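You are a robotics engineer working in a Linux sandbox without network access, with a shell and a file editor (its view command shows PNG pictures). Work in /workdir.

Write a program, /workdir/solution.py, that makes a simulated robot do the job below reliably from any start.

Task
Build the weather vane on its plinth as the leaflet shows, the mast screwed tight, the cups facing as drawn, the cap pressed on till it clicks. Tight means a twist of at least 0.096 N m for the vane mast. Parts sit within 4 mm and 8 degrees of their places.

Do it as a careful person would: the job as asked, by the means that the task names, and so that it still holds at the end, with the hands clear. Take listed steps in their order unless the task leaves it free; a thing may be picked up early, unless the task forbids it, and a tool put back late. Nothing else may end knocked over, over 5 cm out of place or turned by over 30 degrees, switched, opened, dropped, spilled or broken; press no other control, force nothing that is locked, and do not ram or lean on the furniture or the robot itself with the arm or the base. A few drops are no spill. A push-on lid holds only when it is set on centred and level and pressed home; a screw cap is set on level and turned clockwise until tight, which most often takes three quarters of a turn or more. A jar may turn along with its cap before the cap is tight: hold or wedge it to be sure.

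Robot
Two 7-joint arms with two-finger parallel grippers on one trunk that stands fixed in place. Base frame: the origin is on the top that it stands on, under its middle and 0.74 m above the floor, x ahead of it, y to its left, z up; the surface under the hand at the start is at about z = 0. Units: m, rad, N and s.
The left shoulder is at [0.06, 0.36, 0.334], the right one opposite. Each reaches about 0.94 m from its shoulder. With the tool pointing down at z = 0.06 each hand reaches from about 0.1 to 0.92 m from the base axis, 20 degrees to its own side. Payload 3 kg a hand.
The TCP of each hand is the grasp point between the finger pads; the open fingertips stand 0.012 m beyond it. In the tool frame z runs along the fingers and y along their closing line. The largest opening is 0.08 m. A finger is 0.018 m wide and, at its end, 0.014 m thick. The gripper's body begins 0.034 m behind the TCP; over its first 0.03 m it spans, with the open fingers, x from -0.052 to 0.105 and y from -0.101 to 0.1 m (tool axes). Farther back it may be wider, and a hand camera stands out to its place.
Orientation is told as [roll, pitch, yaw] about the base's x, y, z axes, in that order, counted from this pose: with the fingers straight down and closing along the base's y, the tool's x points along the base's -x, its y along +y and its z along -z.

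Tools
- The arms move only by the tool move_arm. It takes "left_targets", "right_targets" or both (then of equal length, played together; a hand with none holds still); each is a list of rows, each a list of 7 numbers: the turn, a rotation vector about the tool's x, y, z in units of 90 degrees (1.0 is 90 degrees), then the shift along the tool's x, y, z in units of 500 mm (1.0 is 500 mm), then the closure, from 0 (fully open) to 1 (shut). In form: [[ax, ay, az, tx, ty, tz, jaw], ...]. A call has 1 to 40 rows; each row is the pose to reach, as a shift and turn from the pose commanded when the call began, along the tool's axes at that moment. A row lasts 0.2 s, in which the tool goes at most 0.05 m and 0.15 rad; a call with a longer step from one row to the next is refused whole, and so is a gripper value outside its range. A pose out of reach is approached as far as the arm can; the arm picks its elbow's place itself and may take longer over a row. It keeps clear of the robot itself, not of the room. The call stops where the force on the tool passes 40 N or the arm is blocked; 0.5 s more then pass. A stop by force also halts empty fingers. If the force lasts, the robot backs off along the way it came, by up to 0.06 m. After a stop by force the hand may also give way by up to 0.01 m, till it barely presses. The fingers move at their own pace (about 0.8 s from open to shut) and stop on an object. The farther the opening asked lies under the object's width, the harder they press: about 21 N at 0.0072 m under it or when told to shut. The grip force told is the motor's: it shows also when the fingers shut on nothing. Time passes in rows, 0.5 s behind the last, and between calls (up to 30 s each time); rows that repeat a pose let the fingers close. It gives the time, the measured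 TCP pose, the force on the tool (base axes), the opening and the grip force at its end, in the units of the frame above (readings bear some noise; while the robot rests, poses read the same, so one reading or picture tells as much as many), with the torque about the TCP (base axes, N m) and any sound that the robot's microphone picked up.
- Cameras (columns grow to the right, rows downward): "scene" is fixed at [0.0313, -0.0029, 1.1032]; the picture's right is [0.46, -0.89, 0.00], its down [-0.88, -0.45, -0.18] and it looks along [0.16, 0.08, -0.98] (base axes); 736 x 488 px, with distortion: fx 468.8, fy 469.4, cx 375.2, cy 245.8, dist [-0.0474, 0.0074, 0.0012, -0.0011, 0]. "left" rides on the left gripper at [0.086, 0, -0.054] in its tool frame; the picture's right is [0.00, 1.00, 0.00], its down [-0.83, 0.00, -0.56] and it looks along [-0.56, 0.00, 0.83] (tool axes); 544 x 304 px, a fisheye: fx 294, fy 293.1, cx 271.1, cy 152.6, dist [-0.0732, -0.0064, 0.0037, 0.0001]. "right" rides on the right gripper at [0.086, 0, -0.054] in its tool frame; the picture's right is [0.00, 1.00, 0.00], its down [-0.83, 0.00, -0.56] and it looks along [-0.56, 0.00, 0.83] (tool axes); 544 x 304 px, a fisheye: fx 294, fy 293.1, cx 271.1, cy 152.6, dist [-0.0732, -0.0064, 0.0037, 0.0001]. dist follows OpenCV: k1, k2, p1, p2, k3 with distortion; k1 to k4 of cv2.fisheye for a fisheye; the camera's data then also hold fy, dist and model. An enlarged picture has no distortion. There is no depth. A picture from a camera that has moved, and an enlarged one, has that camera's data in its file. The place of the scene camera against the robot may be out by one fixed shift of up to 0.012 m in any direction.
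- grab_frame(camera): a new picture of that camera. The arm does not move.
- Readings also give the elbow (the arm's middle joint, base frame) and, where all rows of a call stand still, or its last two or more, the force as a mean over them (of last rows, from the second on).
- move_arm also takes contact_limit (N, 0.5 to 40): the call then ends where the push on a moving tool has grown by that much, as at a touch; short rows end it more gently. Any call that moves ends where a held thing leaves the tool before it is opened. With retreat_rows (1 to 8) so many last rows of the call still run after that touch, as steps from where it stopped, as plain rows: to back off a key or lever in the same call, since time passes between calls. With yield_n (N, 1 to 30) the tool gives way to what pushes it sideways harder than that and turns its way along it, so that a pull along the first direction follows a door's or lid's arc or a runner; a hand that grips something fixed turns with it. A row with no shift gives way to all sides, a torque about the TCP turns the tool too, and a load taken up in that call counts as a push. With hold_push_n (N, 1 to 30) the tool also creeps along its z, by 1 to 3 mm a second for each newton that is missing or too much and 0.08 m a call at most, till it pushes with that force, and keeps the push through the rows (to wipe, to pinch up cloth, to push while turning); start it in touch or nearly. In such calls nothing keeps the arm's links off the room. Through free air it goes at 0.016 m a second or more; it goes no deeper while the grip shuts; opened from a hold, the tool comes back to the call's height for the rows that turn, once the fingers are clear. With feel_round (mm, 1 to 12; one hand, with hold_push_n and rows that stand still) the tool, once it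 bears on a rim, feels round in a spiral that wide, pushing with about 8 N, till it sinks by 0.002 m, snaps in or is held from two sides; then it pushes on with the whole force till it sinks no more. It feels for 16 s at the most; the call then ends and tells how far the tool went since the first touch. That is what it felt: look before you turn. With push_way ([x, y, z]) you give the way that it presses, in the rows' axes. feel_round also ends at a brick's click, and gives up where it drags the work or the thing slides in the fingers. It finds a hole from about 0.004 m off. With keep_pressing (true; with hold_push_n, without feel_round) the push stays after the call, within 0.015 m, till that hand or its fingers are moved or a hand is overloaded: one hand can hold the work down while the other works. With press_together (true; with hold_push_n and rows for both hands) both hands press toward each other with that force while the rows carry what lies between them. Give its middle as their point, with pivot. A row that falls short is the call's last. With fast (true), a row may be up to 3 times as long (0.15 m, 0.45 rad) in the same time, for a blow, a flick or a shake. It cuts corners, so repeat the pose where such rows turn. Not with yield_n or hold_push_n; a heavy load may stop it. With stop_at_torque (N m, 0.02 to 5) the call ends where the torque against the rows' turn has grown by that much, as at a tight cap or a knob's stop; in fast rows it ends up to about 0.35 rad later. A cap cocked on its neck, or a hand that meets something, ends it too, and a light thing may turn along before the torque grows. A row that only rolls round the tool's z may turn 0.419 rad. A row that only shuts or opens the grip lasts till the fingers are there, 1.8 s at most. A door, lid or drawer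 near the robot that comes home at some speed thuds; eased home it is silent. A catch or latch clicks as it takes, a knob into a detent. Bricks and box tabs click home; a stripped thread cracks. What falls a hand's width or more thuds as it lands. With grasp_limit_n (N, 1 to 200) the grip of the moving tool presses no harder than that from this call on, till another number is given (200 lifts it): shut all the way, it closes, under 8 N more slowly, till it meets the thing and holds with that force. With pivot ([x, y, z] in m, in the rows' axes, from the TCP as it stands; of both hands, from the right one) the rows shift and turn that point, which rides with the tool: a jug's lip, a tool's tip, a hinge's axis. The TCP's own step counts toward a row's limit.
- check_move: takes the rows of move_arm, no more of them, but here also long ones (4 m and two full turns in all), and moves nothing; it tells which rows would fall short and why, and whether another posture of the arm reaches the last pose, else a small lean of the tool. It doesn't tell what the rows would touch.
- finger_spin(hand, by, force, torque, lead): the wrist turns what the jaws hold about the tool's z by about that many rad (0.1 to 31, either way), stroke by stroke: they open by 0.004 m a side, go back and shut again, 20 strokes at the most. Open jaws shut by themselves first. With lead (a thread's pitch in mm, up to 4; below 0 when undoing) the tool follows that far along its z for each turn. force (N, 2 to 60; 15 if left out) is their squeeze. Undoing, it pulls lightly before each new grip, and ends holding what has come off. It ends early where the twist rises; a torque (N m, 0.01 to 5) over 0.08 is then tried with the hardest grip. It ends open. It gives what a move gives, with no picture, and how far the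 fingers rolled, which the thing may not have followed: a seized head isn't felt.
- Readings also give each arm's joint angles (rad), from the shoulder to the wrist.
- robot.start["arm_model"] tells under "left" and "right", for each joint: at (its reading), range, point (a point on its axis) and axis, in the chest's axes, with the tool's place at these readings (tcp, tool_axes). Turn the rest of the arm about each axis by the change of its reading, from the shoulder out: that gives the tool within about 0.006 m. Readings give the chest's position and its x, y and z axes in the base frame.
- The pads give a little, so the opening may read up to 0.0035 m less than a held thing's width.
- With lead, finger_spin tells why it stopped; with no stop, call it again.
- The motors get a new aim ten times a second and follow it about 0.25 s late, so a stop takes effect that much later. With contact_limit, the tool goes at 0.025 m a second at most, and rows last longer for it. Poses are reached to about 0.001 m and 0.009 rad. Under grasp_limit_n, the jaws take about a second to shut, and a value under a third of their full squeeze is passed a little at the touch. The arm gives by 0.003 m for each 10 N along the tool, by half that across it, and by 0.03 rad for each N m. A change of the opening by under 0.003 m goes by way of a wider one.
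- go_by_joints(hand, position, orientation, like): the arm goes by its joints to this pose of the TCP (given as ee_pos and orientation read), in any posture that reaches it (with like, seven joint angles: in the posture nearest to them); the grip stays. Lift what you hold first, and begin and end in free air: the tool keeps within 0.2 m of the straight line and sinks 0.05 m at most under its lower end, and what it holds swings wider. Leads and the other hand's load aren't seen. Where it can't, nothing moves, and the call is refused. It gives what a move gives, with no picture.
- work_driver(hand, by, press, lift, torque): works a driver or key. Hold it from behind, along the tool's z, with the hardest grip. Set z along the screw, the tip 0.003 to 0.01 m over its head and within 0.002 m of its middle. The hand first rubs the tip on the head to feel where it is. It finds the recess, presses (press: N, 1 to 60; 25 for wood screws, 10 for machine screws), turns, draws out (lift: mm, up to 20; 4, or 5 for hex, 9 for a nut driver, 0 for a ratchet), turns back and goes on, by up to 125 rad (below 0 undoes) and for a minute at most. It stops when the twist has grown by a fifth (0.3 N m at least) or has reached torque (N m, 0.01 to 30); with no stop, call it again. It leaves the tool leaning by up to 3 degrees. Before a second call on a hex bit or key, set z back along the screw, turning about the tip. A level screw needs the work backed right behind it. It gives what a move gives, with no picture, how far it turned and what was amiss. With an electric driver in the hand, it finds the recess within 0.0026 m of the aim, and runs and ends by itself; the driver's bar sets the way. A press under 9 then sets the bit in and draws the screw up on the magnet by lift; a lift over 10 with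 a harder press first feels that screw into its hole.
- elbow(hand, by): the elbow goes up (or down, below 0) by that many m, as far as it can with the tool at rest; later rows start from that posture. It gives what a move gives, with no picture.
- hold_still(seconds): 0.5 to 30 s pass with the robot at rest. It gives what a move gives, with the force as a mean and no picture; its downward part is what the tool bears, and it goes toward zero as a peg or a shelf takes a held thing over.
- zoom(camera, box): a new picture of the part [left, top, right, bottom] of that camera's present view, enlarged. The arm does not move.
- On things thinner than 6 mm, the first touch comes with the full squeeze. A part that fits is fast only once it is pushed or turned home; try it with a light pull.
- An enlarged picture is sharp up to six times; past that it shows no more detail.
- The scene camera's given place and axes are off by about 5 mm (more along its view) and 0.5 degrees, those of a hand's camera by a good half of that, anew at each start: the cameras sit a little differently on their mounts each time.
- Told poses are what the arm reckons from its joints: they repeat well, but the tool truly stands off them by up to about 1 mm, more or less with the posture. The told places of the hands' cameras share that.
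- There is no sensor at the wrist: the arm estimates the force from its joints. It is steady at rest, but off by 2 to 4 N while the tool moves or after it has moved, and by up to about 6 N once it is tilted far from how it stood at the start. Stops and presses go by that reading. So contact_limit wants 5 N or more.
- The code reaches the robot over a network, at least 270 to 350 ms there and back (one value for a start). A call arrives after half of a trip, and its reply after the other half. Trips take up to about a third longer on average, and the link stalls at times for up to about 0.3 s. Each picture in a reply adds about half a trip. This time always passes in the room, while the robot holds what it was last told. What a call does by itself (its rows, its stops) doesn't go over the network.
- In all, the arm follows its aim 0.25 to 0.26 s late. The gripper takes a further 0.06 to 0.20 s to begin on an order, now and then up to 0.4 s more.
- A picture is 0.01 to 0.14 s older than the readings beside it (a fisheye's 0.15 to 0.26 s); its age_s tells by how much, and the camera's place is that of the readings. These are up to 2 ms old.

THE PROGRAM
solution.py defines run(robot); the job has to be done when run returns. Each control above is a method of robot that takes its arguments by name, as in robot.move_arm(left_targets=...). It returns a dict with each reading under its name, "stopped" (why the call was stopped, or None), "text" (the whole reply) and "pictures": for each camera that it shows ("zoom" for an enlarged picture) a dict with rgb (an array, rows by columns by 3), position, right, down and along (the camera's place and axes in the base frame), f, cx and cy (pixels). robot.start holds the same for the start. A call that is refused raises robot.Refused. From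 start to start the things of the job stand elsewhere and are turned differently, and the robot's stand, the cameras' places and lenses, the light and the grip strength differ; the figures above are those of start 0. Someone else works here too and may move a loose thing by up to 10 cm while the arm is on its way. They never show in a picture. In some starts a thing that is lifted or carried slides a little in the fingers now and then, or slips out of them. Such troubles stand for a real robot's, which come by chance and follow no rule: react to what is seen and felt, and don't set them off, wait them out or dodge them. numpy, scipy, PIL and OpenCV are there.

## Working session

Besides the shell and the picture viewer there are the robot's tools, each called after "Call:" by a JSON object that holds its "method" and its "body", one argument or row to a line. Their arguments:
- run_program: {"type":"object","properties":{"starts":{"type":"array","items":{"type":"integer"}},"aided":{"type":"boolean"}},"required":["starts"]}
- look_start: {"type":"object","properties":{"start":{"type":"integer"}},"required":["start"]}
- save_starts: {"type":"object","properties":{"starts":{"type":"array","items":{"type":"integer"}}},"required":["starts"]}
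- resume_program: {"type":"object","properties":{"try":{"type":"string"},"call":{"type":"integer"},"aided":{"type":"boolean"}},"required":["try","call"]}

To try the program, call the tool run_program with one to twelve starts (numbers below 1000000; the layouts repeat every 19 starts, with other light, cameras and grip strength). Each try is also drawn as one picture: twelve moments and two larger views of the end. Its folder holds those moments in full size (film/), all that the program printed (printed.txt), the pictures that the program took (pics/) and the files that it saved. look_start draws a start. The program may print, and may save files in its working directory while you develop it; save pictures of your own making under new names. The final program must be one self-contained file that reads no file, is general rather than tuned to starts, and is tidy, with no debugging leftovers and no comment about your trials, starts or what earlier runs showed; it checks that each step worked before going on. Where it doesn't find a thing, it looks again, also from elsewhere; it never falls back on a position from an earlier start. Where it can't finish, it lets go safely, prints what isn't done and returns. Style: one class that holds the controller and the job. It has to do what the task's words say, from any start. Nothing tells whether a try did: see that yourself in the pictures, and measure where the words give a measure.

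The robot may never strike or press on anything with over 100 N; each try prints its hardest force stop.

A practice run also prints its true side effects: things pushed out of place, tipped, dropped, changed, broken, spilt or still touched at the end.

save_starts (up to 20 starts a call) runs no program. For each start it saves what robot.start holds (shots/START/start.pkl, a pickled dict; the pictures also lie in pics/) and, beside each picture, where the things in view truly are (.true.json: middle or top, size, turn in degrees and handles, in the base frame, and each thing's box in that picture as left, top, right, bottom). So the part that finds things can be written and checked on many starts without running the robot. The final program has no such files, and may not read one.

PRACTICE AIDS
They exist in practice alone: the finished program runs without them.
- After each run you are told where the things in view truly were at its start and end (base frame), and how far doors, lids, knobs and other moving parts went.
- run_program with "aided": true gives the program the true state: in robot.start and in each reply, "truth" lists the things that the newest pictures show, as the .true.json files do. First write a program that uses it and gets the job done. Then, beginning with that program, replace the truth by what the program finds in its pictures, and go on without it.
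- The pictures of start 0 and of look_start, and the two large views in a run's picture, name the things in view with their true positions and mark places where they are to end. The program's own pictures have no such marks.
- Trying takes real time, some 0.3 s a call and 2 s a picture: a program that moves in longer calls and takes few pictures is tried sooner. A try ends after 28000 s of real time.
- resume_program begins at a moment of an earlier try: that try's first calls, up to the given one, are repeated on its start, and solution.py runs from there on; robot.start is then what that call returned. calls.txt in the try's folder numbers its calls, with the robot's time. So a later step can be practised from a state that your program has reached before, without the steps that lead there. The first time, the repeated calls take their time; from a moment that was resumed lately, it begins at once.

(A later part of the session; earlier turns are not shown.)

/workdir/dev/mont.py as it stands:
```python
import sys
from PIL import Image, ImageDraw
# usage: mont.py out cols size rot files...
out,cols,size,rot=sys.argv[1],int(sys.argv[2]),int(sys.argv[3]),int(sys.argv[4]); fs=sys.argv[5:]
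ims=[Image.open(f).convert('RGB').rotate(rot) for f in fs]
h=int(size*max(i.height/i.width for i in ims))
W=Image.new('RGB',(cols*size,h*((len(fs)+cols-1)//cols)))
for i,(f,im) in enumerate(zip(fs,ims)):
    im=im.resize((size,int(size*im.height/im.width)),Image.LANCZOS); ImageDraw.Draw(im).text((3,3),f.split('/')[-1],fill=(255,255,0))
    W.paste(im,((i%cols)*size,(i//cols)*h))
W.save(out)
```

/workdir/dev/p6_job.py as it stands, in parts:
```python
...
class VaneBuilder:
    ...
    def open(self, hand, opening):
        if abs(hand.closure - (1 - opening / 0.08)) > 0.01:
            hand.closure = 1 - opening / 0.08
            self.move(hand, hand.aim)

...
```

```bash
cd /workdir && cat > dev/lg.py <<'E'
import sys,re
# lg.py run t0 t1 [pattern]
f=sys.argv[1]; t0=float(sys.argv[2]) if len(sys.argv)>2 else 0; t1=float(sys.argv[3]) if len(sys.argv)>3 else 1e9; pat=sys.argv[4] if len(sys.argv)>4 else '.'
for l in open(f'/workdir/runs/{f}/log.txt'):
    try: t=float(l.split()[0])
    except Exception: continue
    if t0<=t<=t1 and re.search(pat,l):
        l=re.sub(r'\s+',' ',l).replace(', ',' ').replace('[ ','[').replace(' ]',']').replace("{'contact_limit': ",'CL').replace('(the readings are from after the stop); the commanded pose is now the measured one','')
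        print(re.sub(r'(?<![\d])0\.(?=\d)','.',l).strip()[:200])
E
python3 dev/lg.py 010_start9 200 830 'watch |contact|stopp|sound|inspect|heard' | cut -c1-130
```

```text
200.3 #014 watch tile .91 630 .95 663 [-.44 -.04 11.38] [-0. .5 -180.]
203.3 #015 watch tile .91 625 .95 662 [-.04 .2 10.5] [0. .5 -180.]
206.1 #016 watch tile .89 471 .96 647 [.11 1.63 5.64] [.7 -2.2 180.]
209.3 move l [.3582 -.0664 .0717] [.028 .702 -1.552] F [1.0 3.0 1.4] op .0054 38.1 CL15}
209.3 #017 watch tile .97 379 .96 641 [.13 1.07 -.96] [-.4 .8 -179.9]
214.0 #018 watch tile .97 414 .97 640 [.25 .31 -1.78] [-1.0e-01 -4.0e-01 1.8e+02]
228.3 #019 inspect tile 1.0 314 [1.3 -.8 .3] [0. -.3 .2]
233.6 #020 inspect tile .99 259 [-.3 -.1 -.5] [.1 -0. .1]
243.2 #021 watch tile .88 669 .94 581 [-.23 .25 34.51] [.7 .1 0.]
246.1 #022 watch tile .85 606 .94 668 [-.05 -.06 10.35] [.1 -.2 .1]
248.8 #023 watch tile .82 546 .94 644 [.16 .57 7.74] [.1 -.2 0.]
251.2 #024 watch tile .79 690 .94 650 [-.2 .46 13.41] [-0. -.1 0.]
254.2 #025 watch tile .84 614 .93 667 [-.27 -.52 10.3] [.1 -.3 0.]
257.2 #026 watch tile .83 614 .93 648 [.15 .64 11.25] [0. -.3 .1]
260.2 #027 watch tile .86 607 .93 655 [-.03 .24 9.82] [.1 -.2 .1]
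263.0 #028 watch tile .85 610 .92 667 [.07 -.74 9.84] [.4 0. -0.]
265.3 #029 watch tile .86 610 .93 663 [-.74 -.32 12.21] [.2 .1 -0.]
268.2 #030 watch tile .83 617 .94 609 [.9 .27 12.32] [.1 -.1 0.]
271.2 #031 watch tile .84 613 .93 656 [-.57 -.16 10.23] [.2 -.1 0.]
274.2 #032 watch tile .83 613 .95 672 [.43 -.48 11.24] [.2 -.1 0.]
277.2 #033 watch tile .86 609 .93 644 [-.61 .19 10.39] [.1 .1 0.]
280.3 #034 watch tile .87 607 .94 668 [.59 -.23 10.81] [.2 .1 0.]
283.3 #035 watch tile .86 607 .94 651 [-.11 .42 11.3] [.1 .1 0.]
286.6 #036 watch tile .86 608 .94 652 [-.06 .09 10.59] [.1 .1 -0.]
289.7 #037 watch tile .83 516 .94 643 [.12 .59 6.04] [.3 .1 0.]
293.3 move l [.3183 -.1081 .072] [-.026 .698 -.012] F [1.2 2.4 5.1] op .0054 37.9 CL15}
293.3 #038 watch tile 1.0 410 .94 641 [.24 -.09 -1.26] [-.8 .1 -.1]
297.6 #039 watch tile 1.0 449 .94 649 [.23 -.17 -1.71] [-.2 .1 .1]
304.5 #040 inspect tile .96 311 [1.7 -.1 -.3] [-0. -.8 .3]
310.1 #041 inspect tile .97 262 [-.7 .3 0.] [.3 .7 -0.]
322.6 #042 watch tile .93 676 .98 485 [-.12 -.09 34.07] [-1.2 -0. .1]
325.6 #043 watch tile .83 622 .96 500 [.16 -.36 11.08] [-.2 .2 .2]
328.7 #044 watch tile .87 624 .97 497 [.14 .4 11.11] [-.2 .3 .1]
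331.6 #045 watch tile .84 624 .97 498 [.17 .44 11.25] [-.2 .3 .1]
334.8 #046 watch tile .86 624 .97 504 [-.24 -.6 10.73] [-.2 .2 .1]
337.7 #047 watch tile .84 621 .97 494 [.11 .49 10.65] [-.2 .3 .1]
340.7 #048 watch tile .86 626 .95 500 [-1.000e-02 -6.800e-01 1.154e+01] [-.2 .2 .1]
343.6 #049 watch tile .84 615 .96 502 [.33 .2 10.73] [-.2 .3 .1]
346.6 #050 watch tile .84 529 .97 470 [-.1 .4 5.74] [.9 .7 .2]
349.9 move l [.2529 -.0673 .0719] [.018 .693 -1.555] F [-1.1 2.3 2.5] op .0054 38.2 CL15}
349.9 #051 watch tile .9 364 .96 467 [.11 .49 -1.57] [.9 .7 .3]
354.2 #052 watch tile .92 465 .99 487 [.34 -.08 -1.8] [-.5 -.1 .1]
365.5 #053 inspect tile .93 311 [1.2 -.3 -1.] [-0. -.4 .3]
371.1 #054 inspect tile .94 273 [0. .3 .5] [0. .2 .1]
379.8 #055 watch tile .91 590 .97 485 [.67 .12 33.78] [.4 -.2 179.8]
383.0 #056 watch tile .91 533 .99 518 [.09 -.03 11.26] [.4 .2 179.9]
385.9 #057 watch tile .88 464 .99 494 [-.01 -.05 7.23] [1.000e+00 1.000e-01 1.798e+02]
389.3 move l [.3176 -.0027 .0709] [-.007 .693 -.005] F [-1.6 2.7 6.8] op .0054 38.0 CL15}
389.3 #058 watch tile .95 301 .98 468 [-.41 .21 -1.87] [2.000e-01 -1.000e-01 1.798e+02]
393.5 #059 watch tile 1.0 351 .99 530 [-.21 .02 -1.97] [1.000e-01 -6.000e-01 -1.799e+02]
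400.7 #060 inspect bead .83 350 [.4 .6 .8] [0. -.1 1.5]
405.9 #061 inspect bead .85 350 [.6 0. -.2] [.1 .2 -0.]
414.8 #062 watch bead .78 585 .87 587 [5.0000e-02 2.3000e-01 1.2789e+02] [0. -.1 -59.2]
417.7 #063 watch bead .77 546 .87 616 [1.7500e+00 -4.0000e-02 1.0502e+02] [-.1 -.1 -59.6]
420.6 #064 watch bead .75 541 .9 598 [-.36 -.33 104.13] [-.1 -0. -59.5]
423.5 #065 watch bead .77 542 .89 597 [.2 .57 103.77] [-.1 -.1 -59.6]
426.4 #066 watch bead .78 549 .91 601 [-.4 -.69 104.41] [-.1 0. -59.5]
429.3 #067 watch bead .79 540 .92 599 [.13 .37 103.49] [-0. -.1 -59.5]
431.9 #068 watch bead .77 536 .9 580 [-3.000e-02 1.900e-01 9.866e+01] [.1 -.1 -59.4]
438.1 move l [.3042 -.055 .2042] [-.004 -.174 -.005] F [-1.5 -1.7 1.8] op .016 37.8 CL15}
438.1 #069 watch bead .87 360 .93 455 [.09 .42 59.06] [.1 -.4 -59.4]
442.3 #070 watch bead .87 608 .95 700 [-.37 -.2 -.47] [-.1 -.2 -60.]
451.6 #071 inspect shaft .93 350 [.7 1.1 1.5] [.1 -.1 .3]
457.0 #072 inspect shaft .95 350 [0. -.4 -.9] [-.2 -.1 .1]
469.8 #073 watch shaft .78 700 .86 265 [-3.01 .64 112.5] [-.1 .1 -.1]
472.9 #074 watch shaft .8 700 1.0 184 [.17 -.4 91.8] [0. -.1 -.1]
476.0 #075 watch shaft .8 700 1.0 184 [.61 -.18 91.89] [.1 -.2 -.1]
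478.9 #076 watch shaft .8 700 1.0 189 [8.000e-02 4.800e-01 9.178e+01] [.1 -.3 -0.]
481.9 #077 watch shaft .88 700 1.0 187 [.58 .19 92.31] [0. -.5 0.]
485.0 #078 watch shaft .91 700 1.0 191 [8.000e-02 5.100e-01 9.226e+01] [0. .7 -.1]
488.2 #079 watch shaft .9 700 1.0 185 [.16 .49 91.65] [-.1 4.6 -.2]
491.0 #080 watch shaft .89 700 1.0 187 [.25 .56 91.89] [.2 2.5 .2]
494.2 #081 watch shaft .82 700 1.0 178 [.59 1.22 91.15] [.5 6.3 .3]
496.6 #082 watch shaft .93 700 1.0 183 [-1.08 .9 91.5] [.1 6.4 .2]
499.7 #083 watch shaft .93 700 1.0 191 [-.51 .57 92.] [.1 .2 -.1]
502.9 #084 watch shaft .93 700 1.0 187 [-.26 .66 92.04] [.1 .2 -.1]
505.9 #085 watch shaft .93 700 1.0 185 [.13 .67 91.78] [.2 .1 -.1]
509.0 move l [.3045 -.0589 .2485] [.005 -.197 -1.591] F [-2.1 1.5 2.9] op .0224 38.0 stopped in row 4 (left hand): the force on th
509.0 #086 inspect shaft .94 350 [-0. .7 1.6] [3.6 -.1 .1]
510.9 #087 watch shaft .76 700 .86 259 [-5.2 1.66 113.47] [.3 -.2 -.1]
514.2 #088 watch shaft .92 700 1.0 191 [.75 .42 92.67] [.4 -.6 .1]
517.2 #089 watch shaft .94 700 .99 191 [-.53 -.27 92.75] [-0. -.1 0.]
520.2 #090 watch shaft .94 700 1.0 190 [-3.000e-02 5.000e-02 9.265e+01] [.1 -.2 0.]
523.1 #091 watch shaft .94 700 1.0 191 [.46 .28 92.3] [.1 -.1 .1]
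526.2 #092 watch shaft .93 700 1.0 192 [.72 .49 92.24] [.1 -.1 0.]
529.1 #093 watch shaft .86 700 .49 539 [.67 .63 92.41] [.1 2.5 0.]
532.2 #094 watch shaft .64 700 .52 536 [.72 1.22 91.43] [0. 1. -1.8]
535.2 #095 watch shaft .51 699 .9 522 [4.31 .68 87.86] [.7 7.1 -3.3]
537.6 #096 watch shaft .6 609 .91 506 [5.4 -.28 88.27] [.5 9. -2.8]
540.8 #097 watch shaft .62 486 .79 535 [1.85 -1.02 90.07] [.3 1.9 -.4]
543.9 #098 watch shaft .68 467 .92 549 [2.32 .78 90.74] [-.4 1.9 .5]
546.9 #099 watch shaft .74 434 .93 550 [.98 1.18 91.84] [.1 .9 .3]
550.0 #100 watch shaft .75 426 .93 553 [.55 1.17 91.59] [.2 1.4 .6]
553.0 #101 watch shaft .31 419 .63 540 [-.46 .83 90.41] [-.6 0. -1.2]
556.0 #102 watch shaft .7 434 .52 452 [-4.21 -2.43 75.12] [-2.3 -.7 -1.5]
558.8 #103 watch shaft .65 499 .93 530 [-.94 -2.41 90.51] [1.4 -.3 -.2]
561.7 #104 watch shaft .67 496 .95 526 [-1.28 -1.99 88.71] [1.9 -1.2 -.4]
564.0 #105 watch shaft .71 489 .92 525 [-1.65 -2.6 91.5] [1.5 -1.2 -.4]
566.9 #106 watch shaft .69 491 .91 538 [.9 .4 90.09] [.4 -0. .1]
570.0 #107 watch shaft .69 501 .94 535 [-.53 -.25 89.] [.4 -.4 -.1]
572.8 #108 watch shaft .68 490 .92 540 [3.000e-01 7.000e-02 9.018e+01] [.3 .1 .2]
575.8 #109 watch shaft .7 492 .93 519 [-.22 .67 85.75] [.2 .1 .2]
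582.1 move l [.3046 -.0536 .1971] [-.004 -.513 -1.522] F [2.0 1.1 5.2] op .0224 38.2 CL15}
582.1 #110 watch shaft .67 405 .85 504 [-.56 .42 45.39] [.2 -.9 .5]
586.3 #111 watch shaft .95 700 .95 663 [.31 -.13 -3.12] [0. .2 4.1]
591.9 #112 inspect fin 1.0 262 [.6 .5 1.4] [.9 .1 .3]
597.3 #113 inspect fin .99 276 [-.1 .3 -.1] [-.4 -.7 .3]
606.8 #114 watch fin .92 700 .85 461 [1.12 -.39 35.22] [.4 -.2 .1]
609.9 #115 watch fin .88 700 .84 512 [-.43 -.13 11.7] [-.1 -.3 .3]
612.8 #116 watch fin .94 700 .86 501 [-.25 .78 10.92] [-.2 -.3 .2]
615.6 #117 watch fin .91 670 .85 503 [.63 -.27 10.54] [-.1 -.5 .4]
618.8 #118 watch fin .94 678 .87 490 [-.63 .23 11.4] [-.1 -.5 .3]
621.7 #119 watch fin .9 671 .87 501 [.42 -.51 10.64] [-.2 -.5 .3]
624.6 #120 watch fin .87 678 .9 489 [-.48 .27 11.06] [-.2 -.9 .3]
627.5 #121 watch fin .9 674 .97 468 [-1.12 -.48 10.85] [-.1 -1. .3]
630.5 #122 watch fin .89 700 .76 441 [-.02 -.35 8.67] [-.1 1.3 .2]
632.9 #123 watch fin .94 682 .86 492 [-.43 .42 11.74] [-.1 -.5 -.4]
635.8 #124 watch fin .87 700 .95 463 [-.59 .41 11.03] [.1 -.4 .1]
638.7 #125 watch fin .87 700 .91 518 [.48 -.23 11.36] [.1 -.4 .1]
641.9 #126 watch fin .89 700 .96 450 [-.68 .48 10.85] [.2 -.7 .1]
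644.8 #127 watch fin .85 674 .98 454 [-.05 -.38 11.46] [.2 -.6 .1]
647.9 #128 watch fin .93 669 .98 475 [.21 .14 11.16] [.4 .1 .1]
650.8 #129 watch fin .92 700 .96 390 [1.22 .25 5.28] [.1 -0. -.1]
654.3 move l [.3001 .0252 .1844] [-.016 .204 -1.51] F [-.5 .9 .4] op .0034 37.9 CL15}
654.3 #130 watch fin .91 602 .95 393 [.99 -.33 .53] [-.9 3.1 -.2]
658.4 #131 watch fin .96 596 .97 520 [1.23 .08 -1.13] [.2 -.5 -.4]
670.2 #132 inspect head 1.0 350 [.1 -.1 1.1] [.4 -.1 0.]
675.4 #133 inspect head .91 289 [-.3 -.1 -.1] [-.2 -.1 -.1]
686.7 #134 watch head .9 700 .93 581 [1.33 1.07 34.14] [.3 -1.1 .4]
689.8 #135 watch head .92 700 .94 621 [.55 .3 11.08] [.2 .1 -0.]
692.7 #136 watch head .91 700 .94 642 [-.47 -.26 10.86] [.3 0. -.1]
695.7 #137 watch head .92 700 .93 645 [.59 -.21 11.34] [.3 .1 -0.]
698.6 #138 watch head .92 700 .95 616 [.24 .12 10.73] [.3 .2 -.1]
701.8 #139 watch head .91 693 .94 610 [-.66 .07 9.05] [.4 -1.9 -.1]
704.2 #140 watch head .93 700 .92 670 [.08 -.13 12.01] [.5 -.1 -.2]
707.3 #141 watch head .93 700 .93 643 [.2 -.39 11.25] [.1 .2 -.2]
710.3 #142 watch head .91 700 .93 636 [.17 .77 11.11] [.1 -0. -.1]
713.4 #143 watch head .92 700 .92 647 [-.21 -.27 11.27] [.1 .3 -.2]
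716.5 #144 watch head .92 700 .93 640 [-.14 -.36 10.69] [.1 .2 -.2]
719.6 #145 watch head .92 700 .94 628 [.39 .44 11.05] [.1 .2 -.1]
722.6 #146 watch head .92 700 .91 644 [-.51 -.25 10.62] [.2 -.1 -.2]
725.8 #147 watch head .9 700 .91 628 [.04 .22 11.44] [.1 .3 -.1]
728.8 #148 watch head .94 675 .93 613 [-.24 .29 8.76] [0. -1.8 -.3]
731.2 #149 watch head .93 700 .94 660 [.44 -.11 11.33] [-0. .5 -.4]
734.2 #150 watch head .91 700 .93 629 [-.51 .2 11.34] [-.2 0. -.4]
737.4 #151 watch head .87 700 .93 640 [.55 -.44 11.51] [-.3 .3 -.4]
740.4 #152 watch head .91 700 .92 652 [-.35 -.03 10.51] [-.2 -0. -.4]
743.3 #153 watch head .91 700 .94 650 [-.24 -.28 11.1] [-.2 -.1 -.4]
746.4 #154 watch head .92 700 .94 627 [.14 .23 10.95] [-.2 -0. -.4]
749.3 #155 watch head .93 686 .94 615 [-.94 .43 9.] [-.3 -1.9 -.5]
751.7 #156 watch head .94 700 .91 678 [-1.300e-01 -1.000e-02 1.204e+01] [-.3 -0. -.5]
754.6 #157 watch head .91 700 .93 609 [-.02 .14 10.89] [.1 -.3 .3]
757.8 #158 watch head .89 667 .9 614 [.26 -.08 7.01] [.1 -.1 .2]
761.2 move r [.3115 -.1301 .1783] [.019 .206 1.667] F [-2.0 -4.2 -1.0] op .0034 38.1 CL15}
761.2 #159 watch head .9 597 .8 522 [-.49 .77 2.14] [.3 -3.2 .5]
765.3 #160 watch head 1.0 630 .95 629 [.17 .02 -.63] [.9 -.9 -.2]
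773.2 #161 inspect spacer .74 350 [-.5 -1. .6] [-0. .1 -1.2]
778.6 #162 inspect spacer .84 350 [.4 .4 .3] [1.2 0. -.2]
798.5 #163 watch spacer .79 592 .79 510 [1.380e+00 6.000e-02 9.177e+01] [.7 .8 -.7]
801.5 #164 watch spacer .8 564 .87 385 [.15 .12 70.16] [-0. -1.1 .1]
804.6 #165 watch spacer .75 563 .82 395 [-.27 -.33 70.26] [.1 -0. .1]
807.5 #166 watch spacer .84 557 .94 339 [-.39 .28 64.96] [-.3 -0. .1]
813.6 move r [.3044 -.0549 .2049] [-.014 .181 1.576] F [-.2 -2.6 -1.6] op .0133 38.4 CL15}
813.6 #167 watch spacer .95 167 .77 151 [.01 .84 -2.21] [-.5 -.1 .1]
818.0 #168 watch spacer .72 700 .7 531 [.08 .26 -2.49] [.9 -.2 -.8]
826.9 #169 inspect cross .87 350 [-.3 .1 .7] [0. 0. .1]
```

```bash
cd /workdir && R=runs/010_start9; python3 dev/mont.py /tmp/a.png 2 1000 0 $R/v022.jpg $R/v070.jpg $R/v115.jpg $R/v135.jpg $R/v111.jpg $R/v168.jpg; python3 dev/lg.py 010_start9 254 287 'move|off' | cut -c1-100
```

```text
254.2 move l [.3179 -.109 .0833] [-.028 .695 -.012] F [-.6 2.3 4.6] op .0054 37.5
254.2 off [.23 .5 .7] [-.15 .27 -.05]
257.2 move l [.3183 -.1076 .0842] [-.028 .695 -.012] F [.2 2.4 3.1] op .0054 37.9
257.2 off [-.2 -.64 -.25] [-.05 .33 -.08]
260.2 move l [.3179 -.1082 .0832] [-.028 .695 -.012] F [-.8 1.5 4.2] op .0054 38.1
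260.2 off [.01 -.27 1.18] [-.14 .15 -.05]
263.0 move l [.3181 -.1094 .0825] [-.024 .702 -.012] F [-3.2 4.3 11.8] op .0054 38.1
265.3 move l [.3171 -.1088 .0857] [-.027 .698 -.012] F [-.3 1.4 2.0] op .0054 38.1
265.3 off [.75 .3 -1.21] [-.2 -.07 .03]
268.2 move l [.319 -.1081 .0852] [-.028 .698 -.012] F [-1.0 1.3 2.5] op .0054 38.2
268.2 off [-.91 -.28 -1.32] [-.07 .08 -.05]
271.2 move l [.3175 -.1084 .0829] [-.026 .7 -.012] F [-1.0 2.1 3.3] op .0054 38.2
271.2 off [.55 .13 .77] [-.19 .13 -.02]
274.2 move l [.3186 -.1091 .084] [-.028 .7 -.012] F [-.7 1.6 4.5] op .0054 38.1
274.2 off [-.46 .45 -.24] [-.17 .13 -0.]
277.2 move l [.3176 -.1081 .0839] [-.028 .7 -.012] F [-.4 2.7 4.2] op .0054 38.2
277.2 off [.62 -.2 .61] [-.12 -.09 -.01]
280.3 move l [.3189 -.1086 .0843] [-.028 .698 -.012] F [.8 2.6 3.1] op .0054 37.5
280.3 off [-.58 .19 .19] [-.21 -.09 -.01]
283.3 move l [.3181 -.108 .0849] [-.028 .698 -.012] F [.6 2.1 3.4] op .0054 38.5
283.3 off [.12 -.44 -.3] [-.15 -.07 -.02]
286.6 move l [.3181 -.1083 .0843] [-.028 .698 -.012] F [.6 .8 4.1] op .0054 37.6
```

View /tmp/a.png

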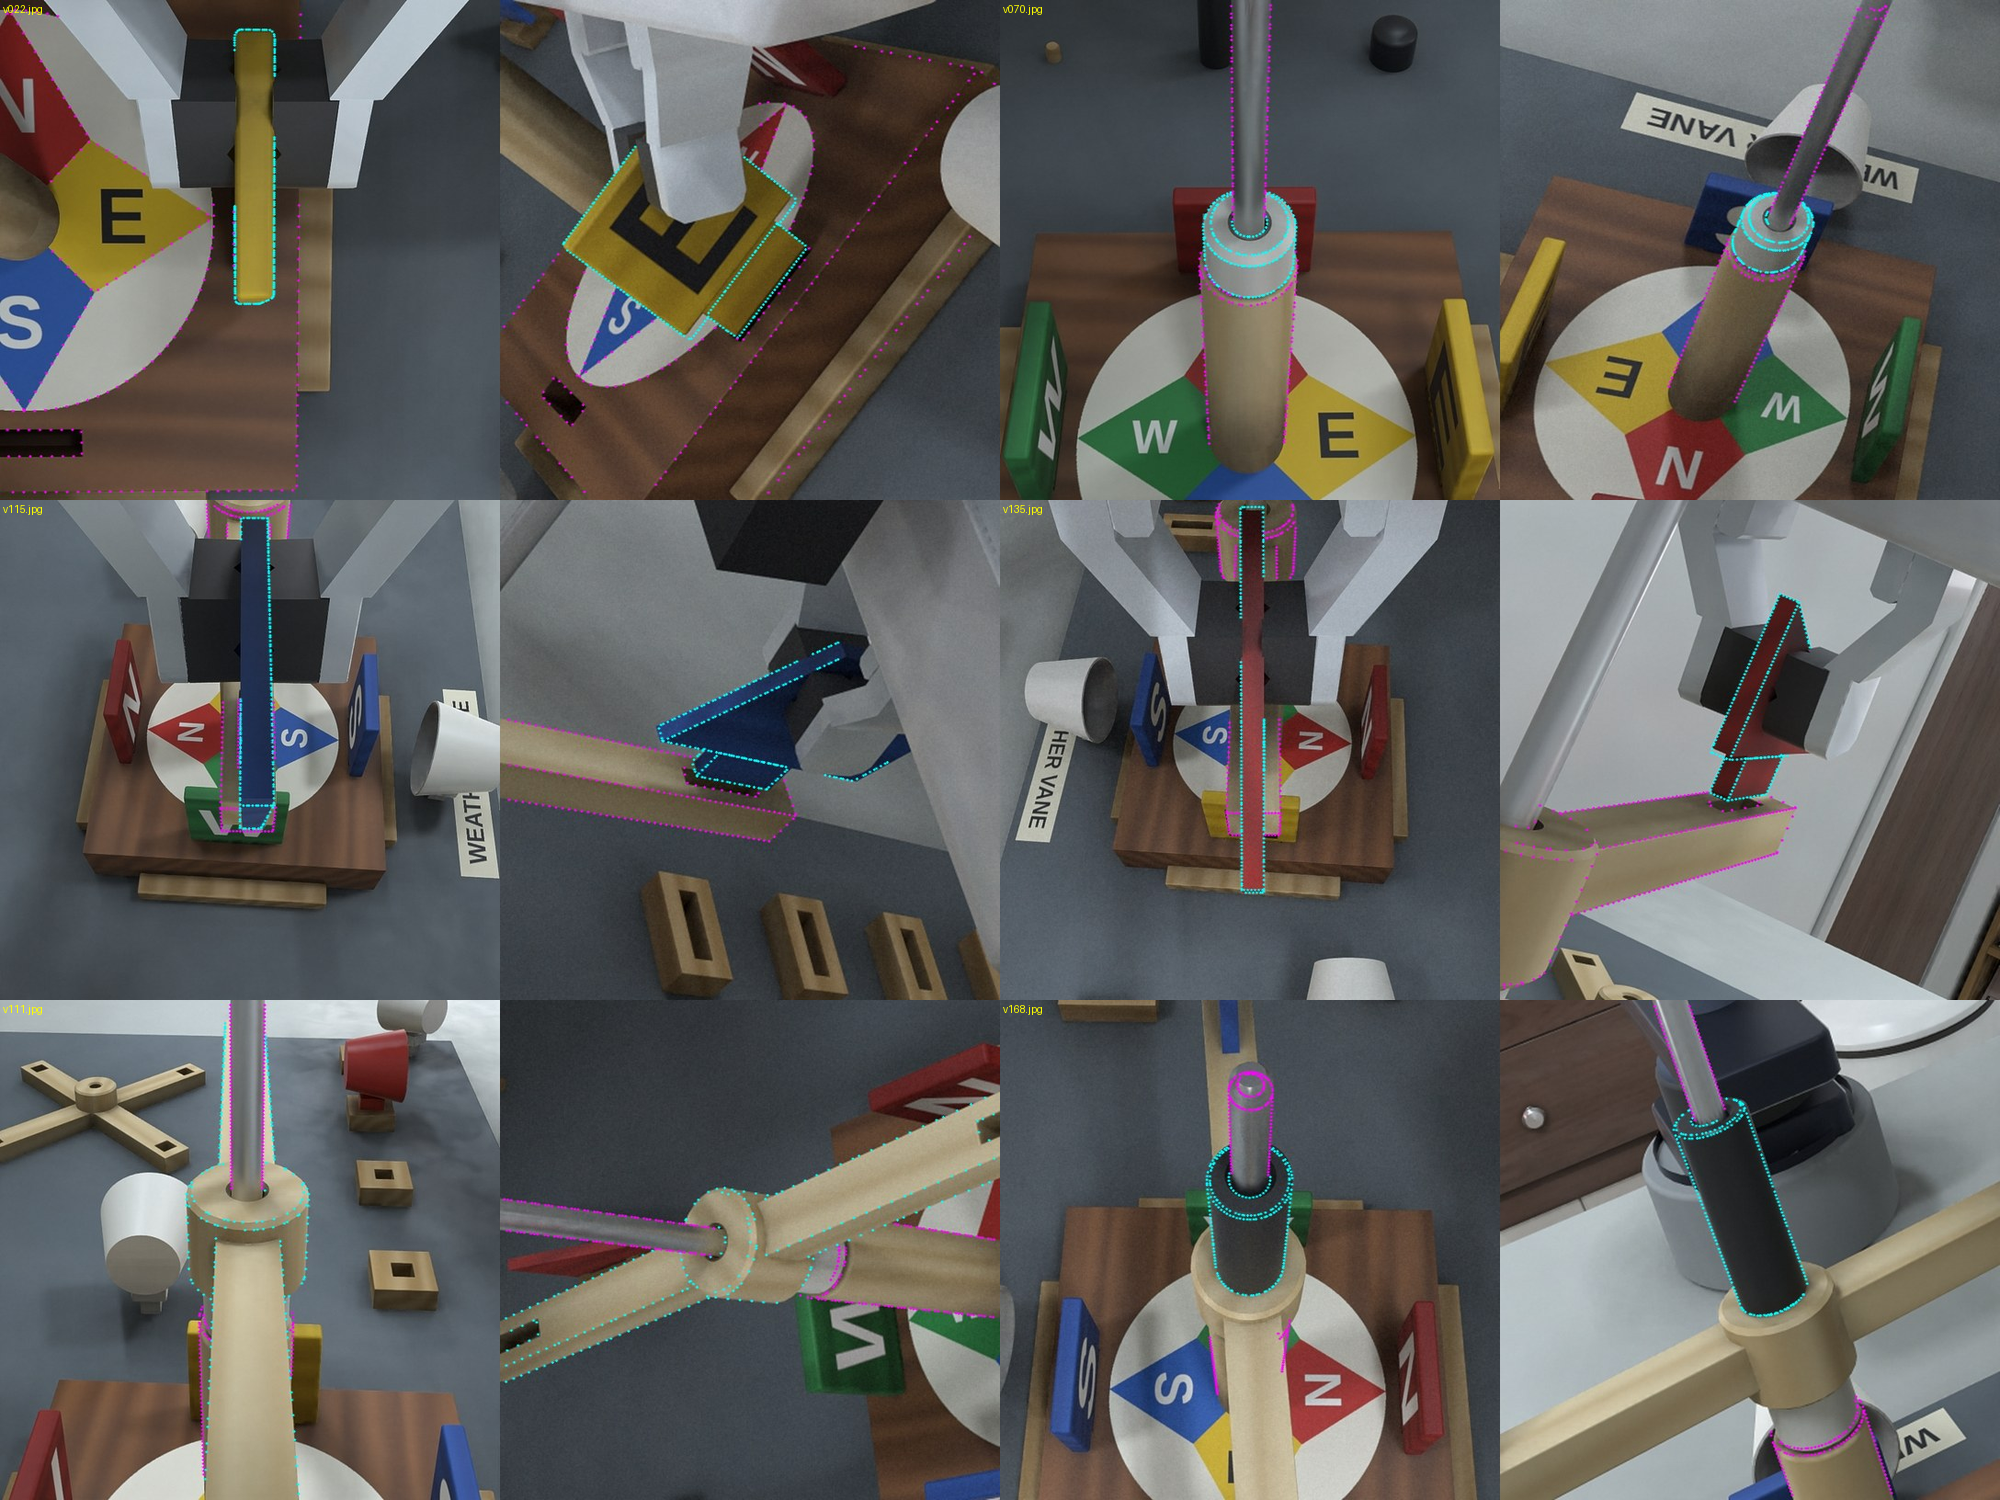

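```bash
cd /workdir && python3 dev/lg.py 010_start9 822 840 | cut -c1-200; tail -4 runs/010_start9/calls.txt | cut -c1-600; tail -3 runs/010_start3/calls.txt | cut -c1-600; ls runs/010_start3/film runs/010_start3/pics | head -40; python3 dev/mont.py /tmp/a.png 3 600 0 runs/010_start9/v169.jpg $(ls runs/010_start9/pics/*.png | tail -2) $(ls runs/010_start3/pics/*.png | tail -3)
```

```text
822.7 go_b r [.3036 -.1648 .3644] [-.016 .178 1.576] F [-2.6 -2.4 -1.9] op .0422 .0 dq .01
824.9 go_b r [.4267 -.3451 .3388] [-.002 .349 -.005] F [1.9 -.1 -3.3] op .0422 .1 dq .00
826.9 go_b r [.4274 -.3449 .0984] [-.002 .351 .0] F [1.5 -2.8 -2.4] op .0422 .1 dq .00
826.9 #169 inspect cross .87 350 [-.3 .1 .7] [0. 0. .1]
828.9 move r [.4058 -.3453 .0437] [-.002 .349 .0] F [.1 -2.4 -4.3] op .0422 .1
830.3 move r [.4057 -.3453 .0436] [-.002 .349 .0] F [.1 -2.0 -3.8] op .0224 38.0
832.5 move r [.4063 -.3453 .0933] [-.002 .349 .0] F [-.7 -.8 -4.4] op .0 30.2 stopped in row 5 (right hand): the held thing left the tool; the commanded pose is now the measured one
574 827.3 s zoom
575 828.9 s move_arm
576 830.3 s move_arm
577 832.5 s move_arm
10 14.0 s move_arm
11 15.5 s move_arm
12 17.3 s move_arm
runs/010_start3/film:
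00_0s.png
01_0s.png
02_6s.png
03_6s.png
04_6s.png
05_12s.png
06_12s.png
07_17s.png
08_17s.png
09_17s.png
10_17s.png
11_17s.png

runs/010_start3/pics:
000_left.json
000_left.png
000_right.json
000_right.png
000_scene.json
000_scene.png
002_zoom.json
002_zoom.png
003_zoom.json
003_zoom.png
006_zoom.json
006_zoom.png
007_zoom.json
007_zoom.png
011_zoom.json
011_zoom.png
```

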